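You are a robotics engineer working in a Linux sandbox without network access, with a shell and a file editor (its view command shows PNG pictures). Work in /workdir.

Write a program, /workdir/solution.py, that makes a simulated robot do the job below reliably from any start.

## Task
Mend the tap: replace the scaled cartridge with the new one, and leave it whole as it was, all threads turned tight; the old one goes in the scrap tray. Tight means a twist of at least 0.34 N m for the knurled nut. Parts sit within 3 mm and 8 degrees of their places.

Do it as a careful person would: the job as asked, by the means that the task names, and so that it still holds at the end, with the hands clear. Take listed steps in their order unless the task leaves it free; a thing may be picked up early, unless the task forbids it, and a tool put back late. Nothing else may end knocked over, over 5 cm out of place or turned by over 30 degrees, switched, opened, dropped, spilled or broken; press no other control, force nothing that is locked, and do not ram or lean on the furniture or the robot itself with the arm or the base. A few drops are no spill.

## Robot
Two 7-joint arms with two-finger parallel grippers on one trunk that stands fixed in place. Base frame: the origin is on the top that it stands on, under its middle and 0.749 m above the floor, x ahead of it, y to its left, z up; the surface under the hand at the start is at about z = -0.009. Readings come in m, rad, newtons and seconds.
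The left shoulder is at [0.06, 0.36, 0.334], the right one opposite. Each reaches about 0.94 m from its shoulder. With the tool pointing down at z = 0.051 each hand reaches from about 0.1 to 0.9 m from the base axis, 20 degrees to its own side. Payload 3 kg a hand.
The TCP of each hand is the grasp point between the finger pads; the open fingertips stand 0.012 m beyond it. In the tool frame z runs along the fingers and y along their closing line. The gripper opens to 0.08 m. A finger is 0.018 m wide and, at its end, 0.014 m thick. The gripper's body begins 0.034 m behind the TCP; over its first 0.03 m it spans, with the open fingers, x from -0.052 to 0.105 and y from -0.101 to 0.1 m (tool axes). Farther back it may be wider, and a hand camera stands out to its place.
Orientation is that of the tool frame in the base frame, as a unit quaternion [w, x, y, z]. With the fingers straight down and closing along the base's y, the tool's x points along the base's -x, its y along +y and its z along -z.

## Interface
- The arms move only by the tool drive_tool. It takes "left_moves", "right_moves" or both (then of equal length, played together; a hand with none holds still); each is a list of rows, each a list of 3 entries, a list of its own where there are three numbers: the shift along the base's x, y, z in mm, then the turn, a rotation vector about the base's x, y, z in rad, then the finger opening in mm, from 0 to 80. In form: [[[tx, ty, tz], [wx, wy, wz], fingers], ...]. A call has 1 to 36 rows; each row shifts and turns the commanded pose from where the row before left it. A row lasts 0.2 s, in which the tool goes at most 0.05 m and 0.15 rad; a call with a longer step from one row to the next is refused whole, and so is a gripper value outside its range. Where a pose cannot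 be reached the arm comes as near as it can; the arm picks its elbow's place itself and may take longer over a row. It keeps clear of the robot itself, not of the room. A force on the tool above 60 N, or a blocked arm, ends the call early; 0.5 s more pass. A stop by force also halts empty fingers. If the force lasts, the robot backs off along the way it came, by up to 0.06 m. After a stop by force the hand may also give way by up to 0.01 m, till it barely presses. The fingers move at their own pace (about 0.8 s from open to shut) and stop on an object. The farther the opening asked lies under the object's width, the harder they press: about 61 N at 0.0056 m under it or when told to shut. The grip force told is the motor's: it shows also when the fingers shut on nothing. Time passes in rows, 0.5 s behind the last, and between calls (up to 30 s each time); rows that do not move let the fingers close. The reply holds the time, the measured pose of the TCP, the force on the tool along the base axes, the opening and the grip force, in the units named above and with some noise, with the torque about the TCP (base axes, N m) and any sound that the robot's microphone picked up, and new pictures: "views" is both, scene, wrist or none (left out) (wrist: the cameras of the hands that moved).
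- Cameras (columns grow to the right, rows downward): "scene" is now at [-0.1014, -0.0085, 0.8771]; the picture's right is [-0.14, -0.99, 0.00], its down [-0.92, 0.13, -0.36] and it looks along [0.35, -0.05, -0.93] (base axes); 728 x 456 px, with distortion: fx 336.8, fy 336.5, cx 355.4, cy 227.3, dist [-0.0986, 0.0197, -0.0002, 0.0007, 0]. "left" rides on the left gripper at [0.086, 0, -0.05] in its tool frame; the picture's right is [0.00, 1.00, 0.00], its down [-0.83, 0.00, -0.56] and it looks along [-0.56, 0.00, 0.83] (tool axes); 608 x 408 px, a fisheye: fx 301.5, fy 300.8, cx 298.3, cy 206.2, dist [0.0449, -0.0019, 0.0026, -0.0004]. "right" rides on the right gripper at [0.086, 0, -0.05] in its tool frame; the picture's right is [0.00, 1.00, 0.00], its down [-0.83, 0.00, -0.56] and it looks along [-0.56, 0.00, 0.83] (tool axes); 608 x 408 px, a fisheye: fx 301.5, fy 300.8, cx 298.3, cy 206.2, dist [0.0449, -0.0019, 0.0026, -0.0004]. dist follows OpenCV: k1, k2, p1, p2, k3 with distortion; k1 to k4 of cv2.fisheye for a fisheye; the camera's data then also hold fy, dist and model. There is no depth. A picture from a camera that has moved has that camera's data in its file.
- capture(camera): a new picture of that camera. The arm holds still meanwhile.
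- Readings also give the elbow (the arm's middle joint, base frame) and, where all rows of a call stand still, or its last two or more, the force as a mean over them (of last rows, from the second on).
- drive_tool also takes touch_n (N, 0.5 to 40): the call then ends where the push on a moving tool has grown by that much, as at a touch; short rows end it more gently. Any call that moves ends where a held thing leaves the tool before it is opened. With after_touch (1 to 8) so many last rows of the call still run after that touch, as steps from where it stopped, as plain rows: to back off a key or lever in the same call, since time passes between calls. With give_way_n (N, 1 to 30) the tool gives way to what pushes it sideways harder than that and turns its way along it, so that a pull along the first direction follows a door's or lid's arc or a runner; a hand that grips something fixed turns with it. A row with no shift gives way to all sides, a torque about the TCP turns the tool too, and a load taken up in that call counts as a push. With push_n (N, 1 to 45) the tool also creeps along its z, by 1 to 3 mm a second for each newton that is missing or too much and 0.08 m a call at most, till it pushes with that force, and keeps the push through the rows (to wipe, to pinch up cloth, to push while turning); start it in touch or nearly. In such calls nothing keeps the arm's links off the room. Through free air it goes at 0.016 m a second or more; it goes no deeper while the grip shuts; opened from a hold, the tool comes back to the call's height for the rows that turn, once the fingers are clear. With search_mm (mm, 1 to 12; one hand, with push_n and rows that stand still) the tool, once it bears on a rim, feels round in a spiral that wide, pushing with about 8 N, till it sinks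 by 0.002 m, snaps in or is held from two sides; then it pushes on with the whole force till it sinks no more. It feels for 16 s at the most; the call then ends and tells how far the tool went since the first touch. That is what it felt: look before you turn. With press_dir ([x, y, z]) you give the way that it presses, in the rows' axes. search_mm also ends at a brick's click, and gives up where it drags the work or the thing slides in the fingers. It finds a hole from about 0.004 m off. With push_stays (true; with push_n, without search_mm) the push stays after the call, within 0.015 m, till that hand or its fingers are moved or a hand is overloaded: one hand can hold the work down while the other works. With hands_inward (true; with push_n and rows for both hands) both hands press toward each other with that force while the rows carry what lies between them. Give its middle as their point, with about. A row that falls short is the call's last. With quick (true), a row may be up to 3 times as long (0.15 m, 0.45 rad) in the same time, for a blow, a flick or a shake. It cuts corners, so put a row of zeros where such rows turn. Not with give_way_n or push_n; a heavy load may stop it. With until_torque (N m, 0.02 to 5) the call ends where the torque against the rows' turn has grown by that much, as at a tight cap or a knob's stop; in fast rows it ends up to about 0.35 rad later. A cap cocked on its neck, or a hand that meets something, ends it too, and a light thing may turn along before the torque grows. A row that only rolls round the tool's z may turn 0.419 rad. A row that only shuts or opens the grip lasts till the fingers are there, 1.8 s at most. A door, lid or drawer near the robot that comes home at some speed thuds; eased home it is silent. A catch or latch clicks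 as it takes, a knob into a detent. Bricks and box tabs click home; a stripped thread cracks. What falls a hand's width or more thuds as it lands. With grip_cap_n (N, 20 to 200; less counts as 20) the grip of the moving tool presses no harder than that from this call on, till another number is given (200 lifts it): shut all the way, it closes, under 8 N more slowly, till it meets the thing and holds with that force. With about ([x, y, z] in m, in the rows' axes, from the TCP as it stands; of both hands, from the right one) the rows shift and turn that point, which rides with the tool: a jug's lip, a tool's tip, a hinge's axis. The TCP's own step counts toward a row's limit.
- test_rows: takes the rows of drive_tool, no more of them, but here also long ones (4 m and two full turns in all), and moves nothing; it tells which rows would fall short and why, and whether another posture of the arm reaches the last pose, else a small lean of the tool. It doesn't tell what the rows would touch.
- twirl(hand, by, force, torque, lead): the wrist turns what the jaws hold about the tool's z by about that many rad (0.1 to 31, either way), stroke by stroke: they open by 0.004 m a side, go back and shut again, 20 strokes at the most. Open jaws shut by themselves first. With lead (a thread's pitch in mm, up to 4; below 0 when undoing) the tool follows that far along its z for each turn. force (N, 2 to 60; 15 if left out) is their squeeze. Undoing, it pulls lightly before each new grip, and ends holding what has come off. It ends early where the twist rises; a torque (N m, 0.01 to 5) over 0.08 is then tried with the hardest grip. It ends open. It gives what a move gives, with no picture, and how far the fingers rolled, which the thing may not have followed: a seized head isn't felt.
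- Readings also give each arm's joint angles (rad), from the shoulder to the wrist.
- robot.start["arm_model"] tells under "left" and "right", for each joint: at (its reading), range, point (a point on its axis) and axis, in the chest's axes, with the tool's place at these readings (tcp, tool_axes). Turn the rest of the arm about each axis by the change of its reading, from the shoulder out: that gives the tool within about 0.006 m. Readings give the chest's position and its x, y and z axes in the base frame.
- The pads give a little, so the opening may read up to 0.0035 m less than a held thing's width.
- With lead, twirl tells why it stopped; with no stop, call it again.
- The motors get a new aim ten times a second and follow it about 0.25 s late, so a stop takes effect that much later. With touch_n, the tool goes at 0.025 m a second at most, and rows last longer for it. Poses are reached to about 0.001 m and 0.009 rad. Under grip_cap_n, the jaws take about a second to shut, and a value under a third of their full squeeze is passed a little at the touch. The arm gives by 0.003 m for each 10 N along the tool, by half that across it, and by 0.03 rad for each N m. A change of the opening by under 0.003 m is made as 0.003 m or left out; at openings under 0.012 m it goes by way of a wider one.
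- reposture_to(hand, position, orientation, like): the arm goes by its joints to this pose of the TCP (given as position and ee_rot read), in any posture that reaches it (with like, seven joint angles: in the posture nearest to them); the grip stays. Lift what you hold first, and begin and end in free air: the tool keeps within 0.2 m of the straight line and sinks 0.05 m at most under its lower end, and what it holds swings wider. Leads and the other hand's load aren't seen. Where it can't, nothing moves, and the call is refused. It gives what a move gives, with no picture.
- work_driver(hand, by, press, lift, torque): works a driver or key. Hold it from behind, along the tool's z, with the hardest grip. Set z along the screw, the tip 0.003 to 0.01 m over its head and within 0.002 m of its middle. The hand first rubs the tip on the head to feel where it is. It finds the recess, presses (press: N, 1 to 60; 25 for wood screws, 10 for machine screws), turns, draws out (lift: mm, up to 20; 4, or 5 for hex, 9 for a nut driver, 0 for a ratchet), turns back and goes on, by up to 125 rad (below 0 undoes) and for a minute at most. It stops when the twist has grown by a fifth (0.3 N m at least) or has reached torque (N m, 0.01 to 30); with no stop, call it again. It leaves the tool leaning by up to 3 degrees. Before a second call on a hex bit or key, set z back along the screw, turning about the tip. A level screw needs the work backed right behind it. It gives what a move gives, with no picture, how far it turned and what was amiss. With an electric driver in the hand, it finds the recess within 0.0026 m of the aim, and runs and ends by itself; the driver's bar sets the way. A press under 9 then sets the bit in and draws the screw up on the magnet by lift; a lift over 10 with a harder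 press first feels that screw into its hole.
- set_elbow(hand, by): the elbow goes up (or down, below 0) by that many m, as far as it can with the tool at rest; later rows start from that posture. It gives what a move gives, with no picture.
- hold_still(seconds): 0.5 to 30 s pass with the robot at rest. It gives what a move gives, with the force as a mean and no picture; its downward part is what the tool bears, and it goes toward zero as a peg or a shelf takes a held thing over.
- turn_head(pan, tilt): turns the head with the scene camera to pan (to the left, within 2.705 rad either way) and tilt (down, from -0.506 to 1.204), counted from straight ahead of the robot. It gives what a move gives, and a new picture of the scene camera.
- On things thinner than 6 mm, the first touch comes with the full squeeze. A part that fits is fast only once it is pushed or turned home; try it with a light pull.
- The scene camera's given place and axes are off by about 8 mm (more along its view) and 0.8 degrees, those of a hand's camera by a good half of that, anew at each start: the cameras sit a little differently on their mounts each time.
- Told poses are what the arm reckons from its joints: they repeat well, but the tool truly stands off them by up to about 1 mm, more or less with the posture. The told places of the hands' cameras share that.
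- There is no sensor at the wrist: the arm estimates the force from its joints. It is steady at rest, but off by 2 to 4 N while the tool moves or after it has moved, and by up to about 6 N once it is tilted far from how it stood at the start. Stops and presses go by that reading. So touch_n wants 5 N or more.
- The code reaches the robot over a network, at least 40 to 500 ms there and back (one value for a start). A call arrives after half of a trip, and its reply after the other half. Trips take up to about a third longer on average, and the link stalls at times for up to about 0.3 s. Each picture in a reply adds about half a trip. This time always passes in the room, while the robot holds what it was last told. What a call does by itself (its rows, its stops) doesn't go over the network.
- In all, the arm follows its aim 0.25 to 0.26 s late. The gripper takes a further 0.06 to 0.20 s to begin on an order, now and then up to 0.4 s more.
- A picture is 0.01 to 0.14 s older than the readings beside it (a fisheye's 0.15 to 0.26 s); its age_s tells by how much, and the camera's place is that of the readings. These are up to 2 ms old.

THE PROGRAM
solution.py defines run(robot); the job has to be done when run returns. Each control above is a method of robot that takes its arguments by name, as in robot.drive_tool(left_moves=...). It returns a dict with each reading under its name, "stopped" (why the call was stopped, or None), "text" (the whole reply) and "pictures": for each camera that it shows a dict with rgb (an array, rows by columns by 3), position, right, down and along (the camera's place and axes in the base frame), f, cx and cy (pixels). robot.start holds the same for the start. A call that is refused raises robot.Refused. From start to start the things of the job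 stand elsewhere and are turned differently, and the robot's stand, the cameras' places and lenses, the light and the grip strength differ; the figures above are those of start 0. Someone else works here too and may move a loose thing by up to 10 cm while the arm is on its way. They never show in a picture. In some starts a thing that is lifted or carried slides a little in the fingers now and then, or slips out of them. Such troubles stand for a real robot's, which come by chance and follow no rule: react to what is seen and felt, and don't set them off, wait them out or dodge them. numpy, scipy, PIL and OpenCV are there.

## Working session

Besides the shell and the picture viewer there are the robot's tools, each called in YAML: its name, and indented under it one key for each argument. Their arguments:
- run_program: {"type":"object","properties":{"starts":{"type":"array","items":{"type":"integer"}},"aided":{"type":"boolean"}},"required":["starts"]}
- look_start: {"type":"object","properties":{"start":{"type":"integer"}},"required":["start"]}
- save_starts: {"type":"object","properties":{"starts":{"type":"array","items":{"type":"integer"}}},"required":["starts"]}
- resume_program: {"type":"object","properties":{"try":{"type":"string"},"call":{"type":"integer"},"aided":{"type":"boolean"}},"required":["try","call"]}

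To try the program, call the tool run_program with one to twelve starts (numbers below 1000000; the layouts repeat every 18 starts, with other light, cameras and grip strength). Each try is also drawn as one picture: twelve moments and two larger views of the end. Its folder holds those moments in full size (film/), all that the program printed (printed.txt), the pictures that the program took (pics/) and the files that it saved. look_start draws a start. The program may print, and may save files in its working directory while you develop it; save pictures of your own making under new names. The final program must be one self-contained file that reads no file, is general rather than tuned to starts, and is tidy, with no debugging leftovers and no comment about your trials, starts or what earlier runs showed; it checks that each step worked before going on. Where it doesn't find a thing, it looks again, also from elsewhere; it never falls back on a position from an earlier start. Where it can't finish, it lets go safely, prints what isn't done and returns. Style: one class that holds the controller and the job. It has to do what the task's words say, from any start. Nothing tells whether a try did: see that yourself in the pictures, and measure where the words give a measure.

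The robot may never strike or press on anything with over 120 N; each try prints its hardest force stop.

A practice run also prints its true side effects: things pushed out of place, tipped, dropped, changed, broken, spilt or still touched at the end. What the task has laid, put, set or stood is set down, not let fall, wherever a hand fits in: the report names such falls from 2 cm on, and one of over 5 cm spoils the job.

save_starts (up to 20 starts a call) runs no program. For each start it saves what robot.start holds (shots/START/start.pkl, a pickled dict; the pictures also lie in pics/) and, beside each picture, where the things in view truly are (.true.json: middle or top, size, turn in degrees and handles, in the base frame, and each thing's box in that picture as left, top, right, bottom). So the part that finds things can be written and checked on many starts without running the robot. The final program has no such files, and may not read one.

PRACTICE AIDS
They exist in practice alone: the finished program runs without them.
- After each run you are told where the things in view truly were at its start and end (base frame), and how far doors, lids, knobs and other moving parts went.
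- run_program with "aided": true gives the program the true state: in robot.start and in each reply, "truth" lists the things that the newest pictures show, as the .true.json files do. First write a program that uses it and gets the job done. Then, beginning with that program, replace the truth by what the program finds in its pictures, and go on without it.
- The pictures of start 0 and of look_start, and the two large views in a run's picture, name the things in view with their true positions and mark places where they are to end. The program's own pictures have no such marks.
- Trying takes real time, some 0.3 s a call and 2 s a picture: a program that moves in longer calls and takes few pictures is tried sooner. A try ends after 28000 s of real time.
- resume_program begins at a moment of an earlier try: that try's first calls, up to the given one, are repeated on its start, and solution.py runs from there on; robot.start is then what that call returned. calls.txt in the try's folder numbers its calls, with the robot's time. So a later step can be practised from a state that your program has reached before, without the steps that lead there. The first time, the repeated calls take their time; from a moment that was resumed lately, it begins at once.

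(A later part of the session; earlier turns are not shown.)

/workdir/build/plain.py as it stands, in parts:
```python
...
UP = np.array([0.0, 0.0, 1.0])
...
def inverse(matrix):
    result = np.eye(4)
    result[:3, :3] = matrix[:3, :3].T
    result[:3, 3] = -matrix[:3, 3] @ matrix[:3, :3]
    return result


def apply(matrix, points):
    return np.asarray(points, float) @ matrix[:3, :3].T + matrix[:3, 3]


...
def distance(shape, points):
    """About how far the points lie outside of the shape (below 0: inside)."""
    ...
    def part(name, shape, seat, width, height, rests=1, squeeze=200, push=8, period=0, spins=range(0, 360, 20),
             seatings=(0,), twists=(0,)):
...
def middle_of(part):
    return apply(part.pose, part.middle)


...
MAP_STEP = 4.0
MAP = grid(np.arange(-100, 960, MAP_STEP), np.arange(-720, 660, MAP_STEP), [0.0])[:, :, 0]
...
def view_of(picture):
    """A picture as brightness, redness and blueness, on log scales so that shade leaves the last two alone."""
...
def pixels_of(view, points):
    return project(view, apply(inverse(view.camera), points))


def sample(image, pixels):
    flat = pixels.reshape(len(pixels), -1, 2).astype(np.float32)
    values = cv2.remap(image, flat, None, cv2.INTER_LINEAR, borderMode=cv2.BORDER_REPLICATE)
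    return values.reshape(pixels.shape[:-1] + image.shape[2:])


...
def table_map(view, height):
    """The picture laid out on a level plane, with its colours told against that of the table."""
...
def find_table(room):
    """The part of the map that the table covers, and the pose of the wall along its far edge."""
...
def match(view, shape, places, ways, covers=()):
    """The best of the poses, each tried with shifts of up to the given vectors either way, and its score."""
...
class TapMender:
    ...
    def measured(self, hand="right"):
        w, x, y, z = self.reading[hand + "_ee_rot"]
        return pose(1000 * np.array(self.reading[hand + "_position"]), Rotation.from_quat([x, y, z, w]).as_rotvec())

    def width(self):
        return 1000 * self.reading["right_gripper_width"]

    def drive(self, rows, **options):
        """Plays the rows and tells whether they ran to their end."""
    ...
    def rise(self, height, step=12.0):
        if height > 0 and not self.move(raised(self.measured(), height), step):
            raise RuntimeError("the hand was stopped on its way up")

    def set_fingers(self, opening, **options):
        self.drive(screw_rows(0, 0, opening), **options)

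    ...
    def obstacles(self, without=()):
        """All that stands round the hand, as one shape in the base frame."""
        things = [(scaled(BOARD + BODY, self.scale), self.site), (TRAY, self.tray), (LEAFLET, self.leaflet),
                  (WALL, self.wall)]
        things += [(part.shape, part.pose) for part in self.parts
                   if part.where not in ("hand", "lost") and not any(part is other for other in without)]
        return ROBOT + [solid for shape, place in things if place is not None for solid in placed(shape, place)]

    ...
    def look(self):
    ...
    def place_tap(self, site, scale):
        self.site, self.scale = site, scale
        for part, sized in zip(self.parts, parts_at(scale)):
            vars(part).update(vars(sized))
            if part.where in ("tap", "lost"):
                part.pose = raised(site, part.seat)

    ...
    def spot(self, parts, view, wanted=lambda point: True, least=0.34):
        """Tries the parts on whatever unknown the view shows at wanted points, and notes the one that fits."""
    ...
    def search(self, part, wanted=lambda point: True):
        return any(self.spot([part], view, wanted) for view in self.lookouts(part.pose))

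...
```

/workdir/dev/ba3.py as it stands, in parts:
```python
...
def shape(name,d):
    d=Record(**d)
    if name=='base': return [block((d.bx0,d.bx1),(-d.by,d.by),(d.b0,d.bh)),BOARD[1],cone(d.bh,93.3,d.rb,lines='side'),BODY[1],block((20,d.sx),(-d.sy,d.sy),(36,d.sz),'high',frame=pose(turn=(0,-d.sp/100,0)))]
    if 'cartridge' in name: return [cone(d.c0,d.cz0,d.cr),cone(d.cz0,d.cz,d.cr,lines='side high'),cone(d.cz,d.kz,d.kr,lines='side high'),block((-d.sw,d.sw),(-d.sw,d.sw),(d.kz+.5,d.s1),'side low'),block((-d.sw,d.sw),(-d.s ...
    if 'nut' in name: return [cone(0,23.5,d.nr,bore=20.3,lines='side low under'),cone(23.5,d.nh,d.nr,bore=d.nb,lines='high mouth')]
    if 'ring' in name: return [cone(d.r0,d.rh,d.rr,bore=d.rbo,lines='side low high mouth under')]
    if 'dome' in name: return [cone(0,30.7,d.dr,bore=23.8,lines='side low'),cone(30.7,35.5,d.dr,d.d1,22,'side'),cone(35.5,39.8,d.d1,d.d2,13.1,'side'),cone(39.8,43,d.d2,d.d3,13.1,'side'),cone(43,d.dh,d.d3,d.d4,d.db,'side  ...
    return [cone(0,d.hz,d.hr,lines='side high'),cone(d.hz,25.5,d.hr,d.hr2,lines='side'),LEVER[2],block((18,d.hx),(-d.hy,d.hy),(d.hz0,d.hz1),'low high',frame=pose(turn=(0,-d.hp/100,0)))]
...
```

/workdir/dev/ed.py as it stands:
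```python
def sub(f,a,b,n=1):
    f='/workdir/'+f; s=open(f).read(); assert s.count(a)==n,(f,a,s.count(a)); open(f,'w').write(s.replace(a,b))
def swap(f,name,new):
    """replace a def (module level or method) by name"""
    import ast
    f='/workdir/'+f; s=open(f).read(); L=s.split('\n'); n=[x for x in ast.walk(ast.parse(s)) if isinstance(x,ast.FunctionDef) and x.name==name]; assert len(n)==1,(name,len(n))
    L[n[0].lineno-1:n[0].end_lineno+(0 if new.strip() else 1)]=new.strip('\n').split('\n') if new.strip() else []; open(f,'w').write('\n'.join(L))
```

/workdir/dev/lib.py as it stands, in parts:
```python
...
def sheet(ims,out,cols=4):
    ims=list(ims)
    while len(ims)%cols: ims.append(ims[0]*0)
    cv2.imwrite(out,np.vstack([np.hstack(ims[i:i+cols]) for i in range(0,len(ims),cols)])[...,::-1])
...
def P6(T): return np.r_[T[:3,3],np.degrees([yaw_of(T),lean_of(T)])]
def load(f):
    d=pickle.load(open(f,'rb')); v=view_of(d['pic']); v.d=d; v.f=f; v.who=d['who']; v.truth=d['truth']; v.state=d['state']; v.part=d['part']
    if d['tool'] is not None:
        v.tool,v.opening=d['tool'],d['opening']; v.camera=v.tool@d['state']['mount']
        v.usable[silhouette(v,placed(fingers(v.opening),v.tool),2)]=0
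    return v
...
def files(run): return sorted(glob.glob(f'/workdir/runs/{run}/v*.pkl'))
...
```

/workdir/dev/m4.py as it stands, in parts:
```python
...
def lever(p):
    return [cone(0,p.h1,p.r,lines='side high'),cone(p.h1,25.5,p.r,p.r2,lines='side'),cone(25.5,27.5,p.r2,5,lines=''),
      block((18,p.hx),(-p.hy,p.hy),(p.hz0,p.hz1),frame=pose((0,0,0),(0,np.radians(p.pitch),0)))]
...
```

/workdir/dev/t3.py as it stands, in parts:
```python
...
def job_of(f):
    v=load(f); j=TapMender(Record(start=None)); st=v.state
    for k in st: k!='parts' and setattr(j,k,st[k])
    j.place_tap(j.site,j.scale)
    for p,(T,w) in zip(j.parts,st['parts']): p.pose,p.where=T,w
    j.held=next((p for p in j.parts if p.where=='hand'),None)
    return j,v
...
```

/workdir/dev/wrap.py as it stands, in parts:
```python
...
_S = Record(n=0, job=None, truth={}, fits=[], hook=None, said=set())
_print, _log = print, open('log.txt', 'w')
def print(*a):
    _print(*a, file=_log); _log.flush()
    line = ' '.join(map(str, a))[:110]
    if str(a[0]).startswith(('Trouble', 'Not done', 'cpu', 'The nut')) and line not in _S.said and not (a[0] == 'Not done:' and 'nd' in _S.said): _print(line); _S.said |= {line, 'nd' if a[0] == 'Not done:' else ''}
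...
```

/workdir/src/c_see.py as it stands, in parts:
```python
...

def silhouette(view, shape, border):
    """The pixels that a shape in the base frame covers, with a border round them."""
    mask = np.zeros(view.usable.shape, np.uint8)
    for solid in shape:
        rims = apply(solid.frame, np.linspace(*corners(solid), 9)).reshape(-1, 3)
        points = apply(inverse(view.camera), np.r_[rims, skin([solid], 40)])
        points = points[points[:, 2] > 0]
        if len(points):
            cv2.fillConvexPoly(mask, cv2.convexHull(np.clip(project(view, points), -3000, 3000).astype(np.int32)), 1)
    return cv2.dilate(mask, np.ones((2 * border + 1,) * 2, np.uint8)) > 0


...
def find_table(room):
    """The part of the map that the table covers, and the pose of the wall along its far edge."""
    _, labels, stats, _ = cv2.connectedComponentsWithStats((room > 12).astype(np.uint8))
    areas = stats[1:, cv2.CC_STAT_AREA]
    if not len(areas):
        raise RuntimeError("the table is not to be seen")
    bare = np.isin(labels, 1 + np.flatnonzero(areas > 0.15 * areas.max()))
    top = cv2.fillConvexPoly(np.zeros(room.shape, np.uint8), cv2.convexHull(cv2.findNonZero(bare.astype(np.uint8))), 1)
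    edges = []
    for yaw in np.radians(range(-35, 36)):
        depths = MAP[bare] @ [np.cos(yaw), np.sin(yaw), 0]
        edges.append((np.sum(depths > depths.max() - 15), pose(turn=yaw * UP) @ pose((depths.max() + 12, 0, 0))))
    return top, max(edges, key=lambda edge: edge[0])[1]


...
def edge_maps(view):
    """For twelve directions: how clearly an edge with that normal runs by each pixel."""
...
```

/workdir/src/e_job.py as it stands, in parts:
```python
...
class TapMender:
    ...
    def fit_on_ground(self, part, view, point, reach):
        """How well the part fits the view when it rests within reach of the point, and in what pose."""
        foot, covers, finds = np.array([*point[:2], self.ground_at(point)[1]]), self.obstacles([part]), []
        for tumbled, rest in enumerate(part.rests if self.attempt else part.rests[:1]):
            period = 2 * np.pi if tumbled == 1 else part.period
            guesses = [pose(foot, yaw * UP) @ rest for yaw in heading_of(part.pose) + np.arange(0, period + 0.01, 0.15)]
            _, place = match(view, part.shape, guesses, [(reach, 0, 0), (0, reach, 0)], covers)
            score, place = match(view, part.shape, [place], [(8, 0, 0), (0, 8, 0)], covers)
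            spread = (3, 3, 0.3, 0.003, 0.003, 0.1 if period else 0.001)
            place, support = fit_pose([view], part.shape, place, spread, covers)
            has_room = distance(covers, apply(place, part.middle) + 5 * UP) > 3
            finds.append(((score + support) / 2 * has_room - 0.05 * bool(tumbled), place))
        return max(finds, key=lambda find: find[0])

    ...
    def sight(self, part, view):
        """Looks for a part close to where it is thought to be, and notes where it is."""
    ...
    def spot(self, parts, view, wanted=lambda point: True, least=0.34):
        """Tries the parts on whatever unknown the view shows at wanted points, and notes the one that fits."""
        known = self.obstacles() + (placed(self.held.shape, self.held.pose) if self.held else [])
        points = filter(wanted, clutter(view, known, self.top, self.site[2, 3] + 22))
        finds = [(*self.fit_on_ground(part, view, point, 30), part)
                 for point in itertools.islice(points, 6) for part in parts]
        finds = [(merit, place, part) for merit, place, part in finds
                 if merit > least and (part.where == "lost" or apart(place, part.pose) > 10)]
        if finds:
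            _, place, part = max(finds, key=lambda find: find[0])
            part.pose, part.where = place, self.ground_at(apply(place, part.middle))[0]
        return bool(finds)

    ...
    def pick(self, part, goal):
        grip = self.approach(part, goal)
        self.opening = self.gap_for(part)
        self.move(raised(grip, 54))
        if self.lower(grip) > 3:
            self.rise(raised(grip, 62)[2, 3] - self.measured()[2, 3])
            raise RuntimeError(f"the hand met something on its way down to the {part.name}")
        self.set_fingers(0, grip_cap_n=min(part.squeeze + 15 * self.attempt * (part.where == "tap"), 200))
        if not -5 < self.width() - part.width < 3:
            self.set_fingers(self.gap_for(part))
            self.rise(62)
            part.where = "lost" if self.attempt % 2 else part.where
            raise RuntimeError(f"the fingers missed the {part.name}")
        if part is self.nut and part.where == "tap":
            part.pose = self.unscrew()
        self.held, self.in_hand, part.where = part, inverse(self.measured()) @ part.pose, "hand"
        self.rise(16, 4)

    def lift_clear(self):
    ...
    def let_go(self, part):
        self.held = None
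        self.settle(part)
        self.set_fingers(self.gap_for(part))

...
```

```bash
cd /workdir && sed -n 16,26p runs/025_start6/calls.txt | tr '\n' ' '; cat > /tmp/a.py <<'EOF'
import glob,re
for f in sorted(glob.glob('/workdir/runs/*/log.txt')+glob.glob('/workdir/runs/01[4-9]*/printed.txt')):
    L=[l for l in open(f) if re.match(r'\s*\d+\.\d \S+ \[',l)]
    out=[]
    for a,b in zip(L,L[1:]):
        if 'set_fingers' in b.split()[1]:
            wa,wb=(float(re.search(r' w([\d.]+)',x).group(1)) for x in (a,b)); dt=float(b.split()[0])-float(a.split()[0])
            if 'pick>set' not in b and 'nut' not in b.split()[1]: out.append('%.1f>%.1f(%.1f)'%(wa,wb,dt))
    print(f[14:26],' '.join(out[:14]))
EOF
python3 /tmp/a.py
cat > /tmp/h.py <<'EOF'
def hook(j):
    def say(t): r=j.reading; _print(t, r['clock'], 'w',r['right_gripper_width'],'gf',r['right_gripper_force'],'F',r['right_force'],'z',r['right_position'], r['stopped'])
    j.opening=0; say('start')
    j.set_fingers(66); say('open')
_S.hook=hook
EOF
./mk /tmp/h.py
```

```text
16 43.4 s test_rows 17 47.2 s drive_tool 18 48.3 s drive_tool 19 49.9 s drive_tool 20 54.7 s drive_tool 21 56.8 s drive_tool 22 57.9 s drive_tool 23 60.1 s drive_tool 24 61.5 s drive_tool 25 62.1 s test_rows 26 65.9 s drive_tool 014_start1/p 
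015_start1/p 
016_start1/p 
017_start1/p 42.6>65.3(1.4) 51.2>75.2(1.4) 32.7>56.8(1.1) 46.5>70.6(1.2) 9.6>33.7(1.4) 33.7>79.9(1.4)
018_start1/p 42.6>65.3(1.2) 51.2>75.2(1.4) 33.0>56.8(1.4) 46.2>70.3(1.4) 9.6>33.7(1.3) 9.6>33.7(1.4) 46.5>70.6(1.8) 33.0>56.8(1.4) 51.2>75.2(1.8) 42.6>66.7(1.2) 66.7>79.9(1.3)
018_start2/p 46.5>69.4(1.2) 55.7>79.8(1.5) 35.0>59.9(1.3) 50.1>74.2(1.5) 10.4>34.4(1.4) 10.4>34.4(1.8) 49.0>75.0(1.5) 35.0>60.2(1.4) 80.1>80.1(1.1)
019_start0/l 42.5>65.5(1.0) 51.4>75.5(1.1) 32.2>57.3(1.3) 45.5>70.3(1.1) 9.6>33.7(1.1) 9.6>33.7(1.1) 46.2>69.9(1.9) 31.8>57.0(1.1) 48.5>75.5(1.4) 48.8>75.9(1.3) 48.8>75.9(1.0) 75.9>79.5(1.1)
019_start0/p 42.5>65.5(1.0) 51.4>75.5(1.1) 32.2>57.3(1.3) 45.5>70.3(1.1) 9.6>33.7(1.1) 9.6>33.7(1.1) 46.2>69.9(1.9) 31.8>57.0(1.1) 48.5>75.5(1.4) 48.8>75.9(1.3) 48.8>75.9(1.0) 75.9>79.5(1.1)
019_start13/ 43.2>67.2(1.3) 52.6>77.5(1.3) 33.1>59.0(1.2) 47.0>72.0(1.3) 9.8>33.8(1.2) 9.8>33.8(2.0) 47.0>73.0(1.1) 33.1>59.0(1.2) 52.6>77.5(1.2) 52.6>77.5(1.2) 52.6>77.5(1.3) 52.6>77.5(1.0) 52.6>77.5(1.5) 52.6>77.5(1.2)
019_start13/ 43.2>67.2(1.3) 52.6>77.5(1.3) 33.1>59.0(1.2) 47.0>72.0(1.3) 9.8>33.8(1.2) 9.8>33.8(2.0) 47.0>73.0(1.1) 33.1>59.0(1.2) 52.6>77.5(1.2) 52.6>77.5(1.2) 52.6>77.5(1.3) 52.6>77.5(1.0) 52.6>77.5(1.5) 52.6>77.5(1.2)
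019_start14/ 47.1>69.9(1.0) 80.0>80.0(0.9)
019_start14/ 47.1>69.9(1.0) 80.0>80.0(0.9)
019_start17/ 43.3>66.3(1.1) 52.5>76.4(1.0) 32.9>57.8(1.3) 47.7>71.8(1.1) 9.7>33.8(1.2) 9.7>33.8(1.3) 47.1>71.0(1.3) 32.9>57.8(1.3) 52.5>76.4(1.9) 43.3>67.3(1.2) 43.3>67.3(1.1) 67.3>80.0(1.1)
019_start17/ 43.3>66.3(1.1) 52.5>76.4(1.0) 32.9>57.8(1.3) 47.7>71.8(1.1) 9.7>33.8(1.2) 9.7>33.8(1.3) 47.1>71.0(1.3) 32.9>57.8(1.3) 52.5>76.4(1.9) 43.3>67.3(1.2) 43.3>67.3(1.1) 67.3>80.0(1.1)
019_start3/l 43.4>66.6(1.3) 52.8>75.9(1.1) 33.8>57.7(1.3) 80.1>80.1(31.0)
019_start3/p 43.4>66.6(1.3) 52.8>75.9(1.1) 33.8>57.7(1.3) 80.1>80.1(31.0)
019_start4/l 43.2>67.2(1.0) 52.4>76.4(1.2) 32.8>58.0(1.3) 47.2>71.0(1.2) 9.8>33.8(1.2) 9.8>33.8(1.2) 47.0>72.0(1.2) 32.8>58.0(1.0) 52.2>76.2(1.3) 43.2>67.2(1.0) 67.2>80.0(1.0)
019_start4/p 43.2>67.2(1.0) 52.4>76.4(1.2) 32.8>58.0(1.3) 47.2>71.0(1.2) 9.8>33.8(1.2) 9.8>33.8(1.2) 47.0>72.0(1.2) 32.8>58.0(1.0) 52.2>76.2(1.3) 43.2>67.2(1.0) 67.2>80.0(1.0)
019_start5/l 44.4>66.5(1.2) 54.1>75.9(1.1) 80.0>80.0(1.1)
019_start5/p 44.4>66.5(1.2) 54.1>75.9(1.1) 80.0>80.0(1.1)
019_start6/l 42.2>66.2(1.4) 51.0>75.0(1.5) 31.9>57.0(1.5) 46.4>70.4(1.6) 9.7>33.7(1.7) 9.7>33.7(1.6) 9.7>33.7(2.5) 45.8>69.7(1.6) 32.1>57.2(1.5) 51.0>75.0(1.4) 42.2>66.2(1.5) 66.2>80.1(1.4)
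019_start6/p 42.2>66.2(1.4) 51.0>75.0(1.5) 31.9>57.0(1.5) 46.4>70.4(1.6) 9.7>33.7(1.7) 9.7>33.7(1.6) 9.7>33.7(2.5) 45.8>69.7(1.6) 32.1>57.2(1.5) 51.0>75.0(1.4) 42.2>66.2(1.5) 66.2>80.1(1.4)
019_start7/l 44.5>68.3(1.2) 53.7>77.9(1.2) 33.7>58.8(1.2) 48.6>72.8(1.8) 10.2>34.0(1.4) 10.2>34.0(1.8) 48.3>72.4(1.4) 33.7>58.8(1.8) 53.7>77.9(1.4) 44.5>68.3(1.4) 44.5>68.3(1.4) 68.3>79.9(1.2)
019_start7/p 44.5>68.3(1.2) 53.7>77.9(1.2) 33.7>58.8(1.2) 48.6>72.8(1.8) 10.2>34.0(1.4) 10.2>34.0(1.8) 48.3>72.4(1.4) 33.7>58.8(1.8) 53.7>77.9(1.4) 44.5>68.3(1.4) 44.5>68.3(1.4) 68.3>79.9(1.2)
019_start8/l 44.8>67.8(1.5) 54.4>78.4(1.5) 34.9>58.9(1.3) 49.3>73.3(1.3) 10.2>34.2(1.7) 10.2>34.2(1.5) 49.0>73.0(1.9) 34.9>58.9(1.4) 78.7>78.7(1.4)
019_start8/p 44.8>67.8(1.5) 54.4>78.4(1.5) 34.9>58.9(1.3) 49.3>73.3(1.3) 10.2>34.2(1.7) 10.2>34.2(1.5) 49.0>73.0(1.9) 34.9>58.9(1.4) 78.7>78.7(1.4)
020_start6/l 57.2>46.2(1.9) 46.2>57.2(17.7)
021_start6/l 46.2>57.2(1.6) 57.2>46.0(1.9) 46.2>57.2(1.6) 57.2>46.0(2.0) 46.0>57.0(1.6) 57.0>46.0(2.4) 46.0>57.0(3.8) 57.0>45.8(2.1) 45.8>56.8(1.6) 56.8>56.8(1.1) 56.8>46.2(1.8)
022_start6/l 51.0>50.8(1.9) 50.8>70.0(2.0)
024_start0/l 42.2>66.2(1.1) 39.6>75.9(1.3)
024_start6/l 42.2>66.2(1.6) 51.0>75.0(1.4) 31.9>56.1(1.6)
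025_start0/l 42.2>66.2(1.2) 51.4>75.5(1.0) 32.2>57.3(1.2) 45.5>70.7(1.0) 9.6>33.7(1.3) 9.6>33.7(1.2) 57.0>71.0(1.1) 32.2>57.3(1.2) 51.4>75.5(1.7) 75.5>24.4(4.2) 42.2>66.2(1.1)
025_start6/l 41.8>41.8(6.0)
026_start6/l 41.8>42.0(6.0) 42.0>42.0(1.9) 42.0>42.0(6.0)
1379 build/plain.py
```

resume_program:
  try: "025_start6"
  call: 22

```text
start 6: the program ran to its end; ended at 60 s after 1 calls; force stops 0; side effects: none; picture: runs/027_start6/film.png
truly, at the start (base frame, m): new cartridge middle [0.105, 0.221, 0.037], turned -12.0 degrees; tap lever middle [0.247, 0.014, 0.153], turned -85.0 degrees; dome cover middle [0.244, 0.048, 0.113], turned -85.0 degrees; scrap top [0.359, -0.157, 0.003], turned -101.0 degrees; mixer tap leaflet middle [0.531, -0.01, 0.138], turned -84.0 degrees; scrap tray middle [0.359, -0.157, 0.013], turned -101.0 degrees
truly, at the end (base frame, m): new cartridge middle [0.105, 0.221, 0.037], turned -12.0 degrees; tap lever middle [0.247, 0.014, 0.153], turned -84.0 degrees; dome cover middle [0.244, 0.048, 0.113], turned -85.0 degrees; scrap top [0.359, -0.157, 0.003], turned -101.0 degrees; scrap tray middle [0.359, -0.157, 0.013], turned -101.0 degrees; mixer tap leaflet middle [0.531, -0.01, 0.138], turned -84.0 degrees
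start 57.9 w 0.0418 gf 34.3 F [0.7, -1.3, 0.3] z [0.2444, 0.0483, 0.1519] None
open 59.7 w 0.066 gf 0.0 F [0.7, -0.3, 0.5] z [0.2445, 0.0483, 0.1519] None
cpu 0 s, pictures 0
```

resume_program:
  try: "025_start6"
  call: 30

```text
start 6: the program ran to its end; ended at 79 s after 1 calls; force stops 0; side effects: mt lever is still touched; picture: runs/028_start6/film.png
truly, at the start (base frame, m): new cartridge middle [0.105, 0.221, 0.037], turned -12.0 degrees; tap lever middle [0.247, 0.014, 0.153], turned -85.0 degrees; dome cover middle [0.244, 0.048, 0.113], turned -85.0 degrees; scrap top [0.359, -0.157, 0.003], turned -101.0 degrees; mixer tap leaflet middle [0.531, -0.01, 0.138], turned -84.0 degrees; scrap tray middle [0.359, -0.157, 0.013], turned -101.0 degrees
truly, at the end (base frame, m): new cartridge middle [0.105, 0.221, 0.037], turned -12.0 degrees; scald stop ring middle [0.244, 0.048, 0.125], turned -85.0 degrees; tap lever middle [0.341, 0.17, 0.03], turned -41.0 degrees; dome cover middle [0.244, 0.048, 0.113], turned -85.0 degrees; scaled cartridge middle [0.244, 0.048, 0.119], turned -85.0 degrees; scrap top [0.359, -0.157, 0.003], turned -101.0 degrees; mixer tap leaflet middle [0.531, -0.01, 0.138], turned -84.0 degrees; scrap tray middle [0.359, -0.157, 0.013], turned -101.0 degrees
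start 72.7 w 0.0418 gf 34.0 F [0.6, 0.1, -1.0] z [0.3165, 0.1924, 0.0271] None
open 78.7 w 0.0418 gf 0.1 F [0.8, 0.1, -1.1] z [0.3166, 0.1923, 0.0267] None
cpu 0 s, pictures 0
```

resume_program:
  try: "025_start6"
  call: 23

```text
start 6: the program ran to its end; ended at 66 s after 1 calls; force stops 0; side effects: mt lever is still touched; picture: runs/029_start6/film.png
truly, at the start (base frame, m): new cartridge middle [0.105, 0.221, 0.037], turned -12.0 degrees; tap lever middle [0.247, 0.014, 0.153], turned -85.0 degrees; dome cover middle [0.244, 0.048, 0.113], turned -85.0 degrees; scrap top [0.359, -0.157, 0.003], turned -101.0 degrees; mixer tap leaflet middle [0.531, -0.01, 0.138], turned -84.0 degrees; scrap tray middle [0.359, -0.157, 0.013], turned -101.0 degrees
truly, at the end (base frame, m): new cartridge middle [0.105, 0.221, 0.037], turned -12.0 degrees; tap lever middle [0.247, 0.014, 0.171], turned -85.0 degrees; dome cover middle [0.244, 0.048, 0.113], turned -85.0 degrees; scrap top [0.359, -0.157, 0.003], turned -101.0 degrees; scrap tray middle [0.359, -0.157, 0.013], turned -101.0 degrees; mixer tap leaflet middle [0.531, -0.01, 0.138], turned -84.0 degrees
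start 60.1 w 0.0418 gf 34.0 F [0.4, -0.3, -3.0] z [0.244, 0.0483, 0.1674] None
open 66.1 w 0.0418 gf 0.1 F [0.5, -0.4, -3.2] z [0.2441, 0.0483, 0.1676] None
cpu 0 s, pictures 0
```

resume_program:
  try: "025_start6"
  call: 24

```text
start 6: the program ran to its end; ended at 68 s after 1 calls; force stops 0; side effects: mt lever is still touched; picture: runs/030_start6/film.png
truly, at the start (base frame, m): new cartridge middle [0.105, 0.221, 0.037], turned -12.0 degrees; tap lever middle [0.247, 0.014, 0.153], turned -85.0 degrees; dome cover middle [0.244, 0.048, 0.113], turned -85.0 degrees; scrap top [0.359, -0.157, 0.003], turned -101.0 degrees; mixer tap leaflet middle [0.531, -0.01, 0.138], turned -84.0 degrees; scrap tray middle [0.359, -0.157, 0.013], turned -101.0 degrees
truly, at the end (base frame, m): new cartridge middle [0.105, 0.221, 0.037], turned -12.0 degrees; tap lever middle [0.247, 0.014, 0.193], turned -85.0 degrees; scrap top [0.359, -0.157, 0.003], turned -101.0 degrees; scrap tray middle [0.359, -0.157, 0.013], turned -101.0 degrees; mixer tap leaflet middle [0.531, -0.01, 0.138], turned -84.0 degrees
start 61.5 w 0.0418 gf 34.0 F [-0.1, -1.0, -3.3] z [0.2439, 0.0479, 0.1904] None
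open 67.5 w 0.0418 gf 0.1 F [0.1, -0.7, -2.6] z [0.2441, 0.048, 0.1898] None
cpu 0 s, pictures 0
```

resume_program:
  try: "025_start6"
  call: 26

```text
start 6: the program ran to its end; ended at 72 s after 1 calls; force stops 0; side effects: mt lever is still touched; picture: runs/031_start6/film.png
truly, at the start (base frame, m): new cartridge middle [0.105, 0.221, 0.037], turned -12.0 degrees; tap lever middle [0.247, 0.014, 0.153], turned -85.0 degrees; dome cover middle [0.244, 0.048, 0.113], turned -85.0 degrees; scrap top [0.359, -0.157, 0.003], turned -101.0 degrees; mixer tap leaflet middle [0.531, -0.01, 0.138], turned -84.0 degrees; scrap tray middle [0.359, -0.157, 0.013], turned -101.0 degrees
truly, at the end (base frame, m): new cartridge middle [0.105, 0.221, 0.037], turned -12.0 degrees; scald stop ring middle [0.244, 0.048, 0.125], turned -85.0 degrees; tap lever middle [0.342, 0.171, 0.075], turned -41.0 degrees; dome cover middle [0.244, 0.048, 0.113], turned -85.0 degrees; scaled cartridge middle [0.244, 0.048, 0.119], turned -85.0 degrees; scrap top [0.359, -0.157, 0.003], turned -101.0 degrees; mixer tap leaflet middle [0.531, -0.01, 0.138], turned -84.0 degrees; scrap tray middle [0.359, -0.157, 0.013], turned -101.0 degrees
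start 65.9 w 0.0418 gf 34.0 F [0.2, 0.0, -0.3] z [0.3167, 0.1929, 0.0724] None
open 71.8 w 0.0418 gf 0.1 F [-0.2, 0.2, -0.9] z [0.3167, 0.1925, 0.0719] None
cpu 0 s, pictures 0
```

```bash
cd /workdir && cat > /tmp/h.py <<'EOF'
def hook(j):
    def say(t): r=j.reading; _print(t, r['clock'], 'w',r['right_gripper_width'],'F',r['right_force'],'T',r['right_wrist_torque'],'z',r['right_position'], r['stopped'])
    j.opening=0; say('start')
    g=50
    j.set_fingers(g); say('open')
    T=j.measured()
    for push,ang in ((10,0.05),(20,0.05),(20,0.1),(30,0.1)):
        for axis in (1,0,2):
            w=T[:3,axis]*ang/2
            rows=[[[0,0,0],(s*w).tolist(),g] for s in (0,0,1,1,-1,-1,-1,-1,1,1)]
            j.drive(rows,push_n=push,press_dir=[0,0,-1]); say(f'rock {push} {ang} {axis}')
            if j.width()>48: break
        if j.width()>48: break
    j.set_fingers(66); j.rise(30); say('rise'); j.look()
    _print(_S.truth.get('tap lever'))
_S.hook=hook
EOF
./mk /tmp/h.py
```

```text
1379 build/plain.py
```

resume_program:
  try: "025_start6"
  call: 31
  aided: true

```text
start 6: the program ran to its end; ended at 109 s after 11 calls; force stops 0; side effects: none; picture: runs/032_start6/film.png
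truly, at the start (base frame, m): new cartridge middle [0.105, 0.221, 0.037], turned -12.0 degrees; tap lever middle [0.247, 0.014, 0.153], turned -85.0 degrees; dome cover middle [0.244, 0.048, 0.113], turned -85.0 degrees; scrap top [0.359, -0.157, 0.003], turned -101.0 degrees; mixer tap leaflet middle [0.531, -0.01, 0.138], turned -84.0 degrees; scrap tray middle [0.359, -0.157, 0.013], turned -101.0 degrees
truly, at the end (base frame, m): new cartridge middle [0.105, 0.221, 0.037], turned -12.0 degrees; scald stop ring middle [0.244, 0.048, 0.125], turned -85.0 degrees; tap lever middle [0.342, 0.176, 0.016], turned -36.0 degrees; dome cover middle [0.244, 0.048, 0.113], turned -85.0 degrees; scaled cartridge middle [0.244, 0.048, 0.119], turned -85.0 degrees; scrap top [0.359, -0.157, 0.003], turned -101.0 degrees; mixer tap leaflet middle [0.531, -0.01, 0.138], turned -84.0 degrees; scrap tray middle [0.359, -0.157, 0.013], turned -101.0 degrees
start 76.5 w 0.0418 F [0.8, 0.2, -1.5] T [-0.07, -0.03, 0.07] z [0.3169, 0.1916, 0.0127] stopped in row 14 (right hand): the force on the tool changed by as much as was asked; the commanded pose now lies on the row's line, as far along as the tool got
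open 82.5 w 0.0418 F [0.9, 0.3, -0.1] T [-0.09, -0.01, 0.08] z [0.317, 0.1917, 0.0125] None
rock 10 0.05 1 85.5 w 0.0418 F [1.2, 1.8, 8.5] T [-0.22, 0.02, 0.24] z [0.3172, 0.1934, 0.0123] None
rock 10 0.05 0 88.5 w 0.042 F [1.6, 0.6, 9.2] T [-0.2, 0.08, 0.09] z [0.3175, 0.1934, 0.0124] None
rock 10 0.05 2 91.5 w 0.042 F [1.1, 0.6, 9.1] T [-0.25, -0.08, 0.06] z [0.3174, 0.1936, 0.0123] None
rock 20 0.05 1 94.5 w 0.042 F [0.8, 1.1, 17.5] T [-0.37, 0.01, 0.04] z [0.3181, 0.1952, 0.0126] None
rock 20 0.05 0 97.5 w 0.042 F [-0.2, -2.0, 18.5] T [-0.12, 0.41, 0.11] z [0.3182, 0.1952, 0.0126] None
rock 20 0.05 2 100.4 w 0.042 F [0.1, -0.1, 20.7] T [-0.44, 0.08, 0.25] z [0.3185, 0.195, 0.0125] None
rock 20 0.1 1 103.4 w 0.0502 F [-1.1, -1.4, 17.4] T [-0.13, 0.05, 0.18] z [0.3174, 0.1941, 0.0111] None
rise 106.9 w 0.0658 F [-0.1, 0.2, -1.8] T [-0.08, -0.14, 0.03] z [0.3159, 0.1919, 0.0316] None
{'name': 'tap lever', 'centre': [0.342, 0.176, 0.016], 'size': [0.109, 0.042, 0.034], 'yaw': -36.0, 'tilt': 0, 'foot_top_z': [-0.001, 0.033]}
cpu 0 s, pictures 1
```

```bash
cd /workdir
cat > /tmp/a.py <<'EOF'
exec(open('dev/lib.py').read())
ims=[]
for s in range(0,36):
    v=view_of(pickle.load(open(f'shots/{s}/start.pkl','rb'))['pictures']['scene']); t=table_map(v,-5)
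    room=MAP_STEP * cv2.distanceTransform(cv2.medianBlur(t.bare.astype(np.uint8), 3), cv2.DIST_L2, 5)
    top,wall=find_table(room)
    im=sample(np.asarray(v.lens['rgb']),pixels_of(v,MAP-5*UP)).copy()
    cv2.drawContours(im,cv2.findContours(top,0,1)[0],-1,(255,0,0),2)
    ims.append(cv2.resize(im[::-1,::-1],None,fx=0.85,fy=0.85))
sheet(ims,'/tmp/a.png',6)
EOF
python3 /tmp/a.py
```

```text
(no output)
```

View /tmp/a.png

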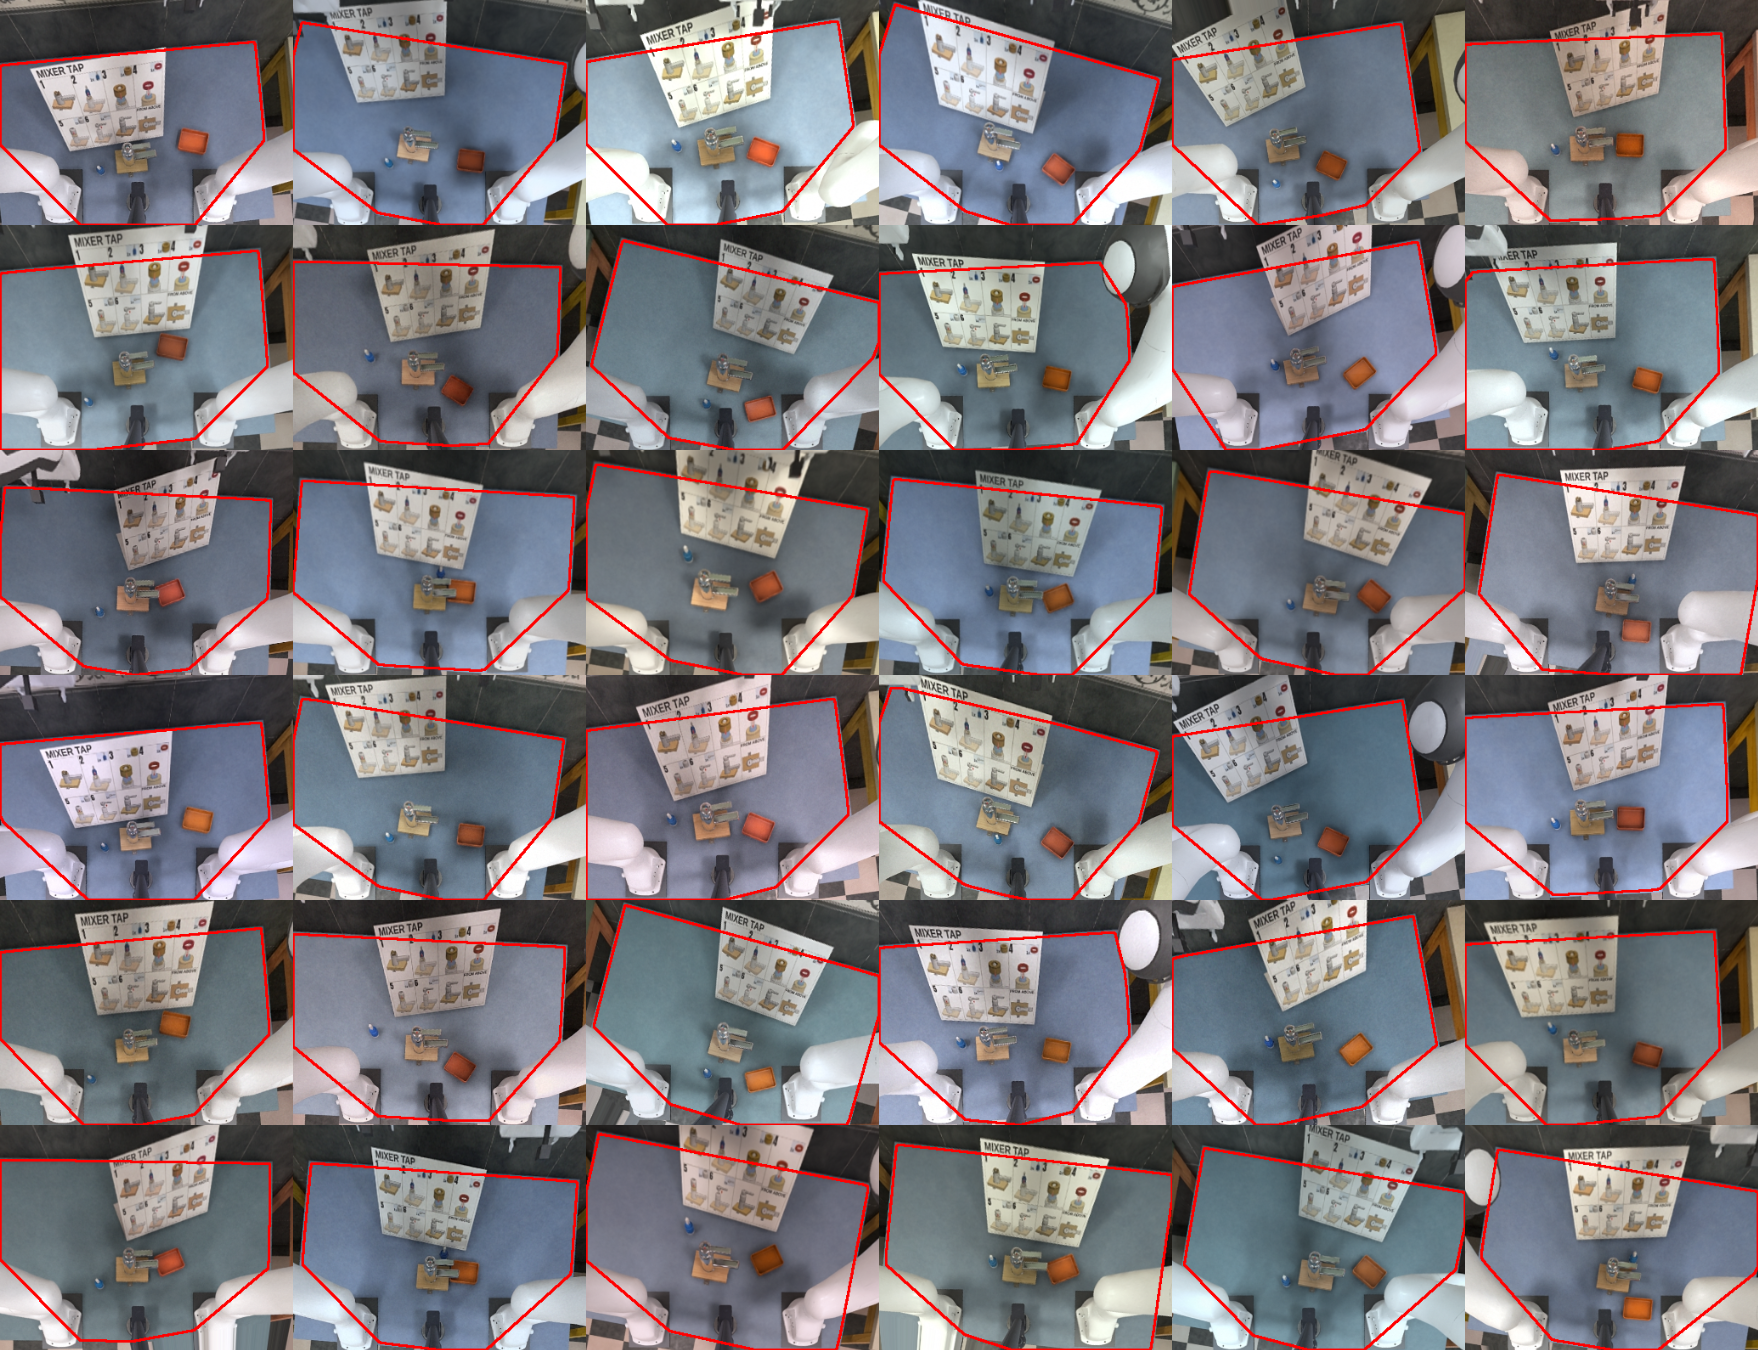

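```bash
cd /workdir && cat > /tmp/e.py <<'EOF'
exec(open('/workdir/dev/ed.py').read())
f='src/c_see.py'
sub(f,'''def silhouette(''','''def lookup(layer, points):
    """The values that a layer of the table's map has at the points."""
    return sample(layer, (points - MAP[0, 0])[..., 1::-1] / MAP_STEP)


def silhouette(''')
swap(f,'clutter','''
def clutter(view, known, top, level):
    """Points over the table's top where edges of all directions crowd outside of the known shape, the plainest first."""
    eye, points = view.camera[:3, 3], MAP + (level + 22) * UP
    over_top = lookup(top, eye + (points - eye) * (eye[2] - level) / (eye[2] - level - 22))
    pixels, unknown = pixels_of(view, points), ~silhouette(view, known, 4)
    layers = (sample(cv2.blur(layer * unknown, (5, 5)) * view.usable, pixels) for layer in edge_maps(view)[::3])
    crowd = np.min([cv2.GaussianBlur(layer * over_top, (0, 0), 14 / MAP_STEP) for layer in layers], 0)
    peaks = (crowd == cv2.dilate(crowd, np.ones((11, 11)))) & (crowd > 0.012)
    return MAP[peaks][np.argsort(-crowd[peaks])]
''')
sub(f,'''    return top, max(edges,''','''    return cv2.erode(top, np.ones((9, 9)), borderValue=0), max(edges,''')
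f='src/e_job.py'
sub(f,'self.top, self.site[2, 3] + 22))','self.top, self.site[2, 3]))')
sub(f,'''            has_room = distance(covers, apply(place, part.middle) + 5 * UP) > 3
''','''            middle = apply(place, [part.middle])
            has_room = distance(covers, middle + 5 * UP)[0] > 3 and lookup(self.top, middle)[0]
''')
swap(f,'leave','''
    def rock_loose(self, part, angle):
        """Presses a part that clings to the pads down where it stands, and rocks the slightly open hand on it."""
        gap, axis = part.width + 8, self.measured()[:3, 1]
        self.set_fingers(gap)
        self.drive([[[0, 0, 0], (way * angle / 2 * axis).tolist(), gap] for way in (0, 0, 1, 1, -1, -1, -1, -1, 1, 1)],
                   push_n=20, press_dir=[0, 0, -1])

    def leave(self, part):
        """Lets go, sees that the part is free of both pads, and takes the hand up."""
        for angle in (0.1, 0.15, 0.2, 0.2):
            self.let_go(part)
            seen = self.sight(part, self.look())
            if self.width() - part.width - 2 * abs(apply(inverse(self.measured()), middle_of(part))[1]) > 7:
                break
            self.rock_loose(part, angle)
        else:
            self.set_fingers(0)
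            self.take(part)
            raise RuntimeError(f"the {part.name} clings to the fingers")
        self.rise(62)
        if not self.sight(part, self.look()) and not seen:
            raise RuntimeError(f"the {part.name} is not where it was let go")
''')
sub(f,'''        self.held, self.in_hand, part.where = part, inverse(self.measured()) @ part.pose, "hand"
        self.rise(16, 4)
''','''        self.take(part)

    def take(self, part):
        self.held, self.in_hand, part.where = part, inverse(self.measured()) @ part.pose, "hand"
        self.rise(16, 4)
''')
EOF
python3 /tmp/e.py; cat dev/t7.py; cat dev/t3.py | head -30
```

```text
__name__='x'
exec(open('dev/t3.py').read())
_f=TapMender.fit_on_ground; M=[]
def f(s,*a): r=_f(s,*a); M.append(round(float(r[0]),2)); return r
TapMender.fit_on_ground=f
_m=match; SC=[]
def match(*a): r=_m(*a); SC.append(round(float(r[0]),2)); return r
I=index(GOOD)
for run in GOOD:
    j,_=job_of(files(run)[5]); v=load(files(run)[0]); old=j.new.pose; j.new.where='lost'; M.clear()
    _,rough=match(v,scaled(WHOLE_TAP,j.scale),[j.site],[(40,0,0),(0,40,0)]); v.camera=shifted(v.camera,j.site[:3,3]-rough[:3,3])
    t=time.time(); ok=j.spot([j.new],v); print(run,ok,M,round(apart(old,j.new.pose)),round(time.time()-t,1),end=' tray ')
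    SC.clear(); t0=j.tray; print(j.spot_tray(v),SC,round(apart(t0,j.tray)),end=' | ')
    for d in I:
        if d['run']==run and d['part']=='old cartridge' and 'set_down' in d['who']:
            j,v=job_of(d['f']); SC.clear(); t0=j.tray; ok=j.spot_tray(v); tr=d['truth'].get('scrap'); print(ok,SC,round(apart(t0,j.tray)),tr and (j.tray[:2,3]-np.array(tr['top'][:2])*1000),end=' | ')
    print()
exec(open('dev/lib.py').read())
def job_of(f):
    v=load(f); j=TapMender(Record(start=None)); st=v.state
    for k in st: k!='parts' and setattr(j,k,st[k])
    j.place_tap(j.site,j.scale)
    for p,(T,w) in zip(j.parts,st['parts']): p.pose,p.where=T,w
    j.held=next((p for p in j.parts if p.where=='hand'),None)
    return j,v
if __name__=='__main__':
    j,v=job_of('runs/019_start0/v054.pkl'); print(v.who,j.held.name,P6(j.leaflet),P6(j.tray),[(p.name,p.where,P6(p.pose)) for p in j.parts])
    for h in (0,30,60,100,150,200,250,300):
        T=raised(v.tool,h); print(h,j.is_clear([T],50,13), distance(placed(LEAFLET,j.leaflet),apply(T,skin(HAND,14))).min())
        w=wrist_of(T); print(w, distance(placed(LEAFLET,j.leaflet),w))
```

```bash
cd /workdir && python3 - <<'EOF'
exec(open('/workdir/dev/ed.py').read())
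sub('dev/t3.py','''    j.place_tap(j.site,j.scale)
''','''    j.place_tap(j.site,j.scale)
    if j.top is None or j.top.shape!=MAP.shape[:2] or int(f.split('/')[-2][:3])<33:
        sc=next(x for x in map(load,files(f.split('/')[-2])[:4]) if x.lens['model']!='fisheye'); t=table_map(sc,j.site[2,3])
        j.room=MAP_STEP * cv2.distanceTransform(cv2.medianBlur(t.bare.astype(np.uint8), 3), cv2.DIST_L2, 5); j.top,j.wall=find_table(j.room)
''')
EOF
python3 dev/t7.py | cut -c1-150; cat > /tmp/a.py <<'EOF'
__name__='x'
exec(open('dev/t3.py').read())
j,v=job_of('runs/025_start6/v011.pkl'); j.lever.where='lost'; print(clutter(v,j.obstacles(),j.top,j.site[2,3])); print(j.spot([j.lever],v),P6(j.lever.pose))
EOF
python3 /tmp/a.py; ./mk
```

```text
018_start1 True [0.52, 0.1, 0.24] 7 1.2 tray True [0.76, 0.74] 4 | True [0.59, 0.39] 4 [-0.33 -0.67] | True [0.65, 0.4] 4 [-1.82  0.35] | 
018_start2 True [0.53, 0.29, 0.22] 1 1.0 tray True [0.75, 0.76] 4 | True [0.58, 0.54] 3 [-0.71 -1.43] | True [0.63, 0.65] 4 [-0.75  0.5 ] | 
019_start0 True [0.5] 3 0.3 tray True [0.75, 0.75] 4 | True [0.53, 0.59] 6 [-2.67  0.  ] | True [0.53, 0.6] 7 [-1.56 -0.67] | 
019_start3 True [0.53, 0.27] 3 0.7 tray True [0.75, 0.74] 5 | 
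019_start4 True [0.53] 4 0.3 tray True [0.76, 0.73] 4 | True [0.58, 0.49] 7 [-0.29  1.14] | True [0.62, 0.54] 6 [-0.5   2.75] | 
019_start6 True [0.5] 3 0.3 tray True [0.71, 0.73] 4 | True [0.66, 0.48] 9 [1.   0.08] | True [0.64, 0.54] 9 [ 1.   -0.33] | 
019_start7 True [0.51] 1 0.3 tray True [0.73, 0.72] 7 | True [0.65, 0.36] 3 [-0.71 -0.57] | True [0.7, 0.36] 3 [-0.5 -0.5] | 
019_start8 True [0.53, 0.22] 3 0.6 tray True [0.75, 0.75] 4 | True [0.53, 0.45] 4 [-0.14  3.  ] | True [0.51, 0.42] 16 [-3.47 14.53] | 
019_start17 True [0.39, 0.25] 4 0.7 tray True [0.74, 0.73] 5 | True [0.56, 0.47] 5 [-1.   -0.67] | True [0.7, 0.46] 4 [-0.16  0.11] | 
[[244. 220.   0.]
 [260. 268.   0.]
 [364. 152.   0.]]
True [208.57 219.57  -0.82  35.25   0.02]
1404 build/plain.py
```

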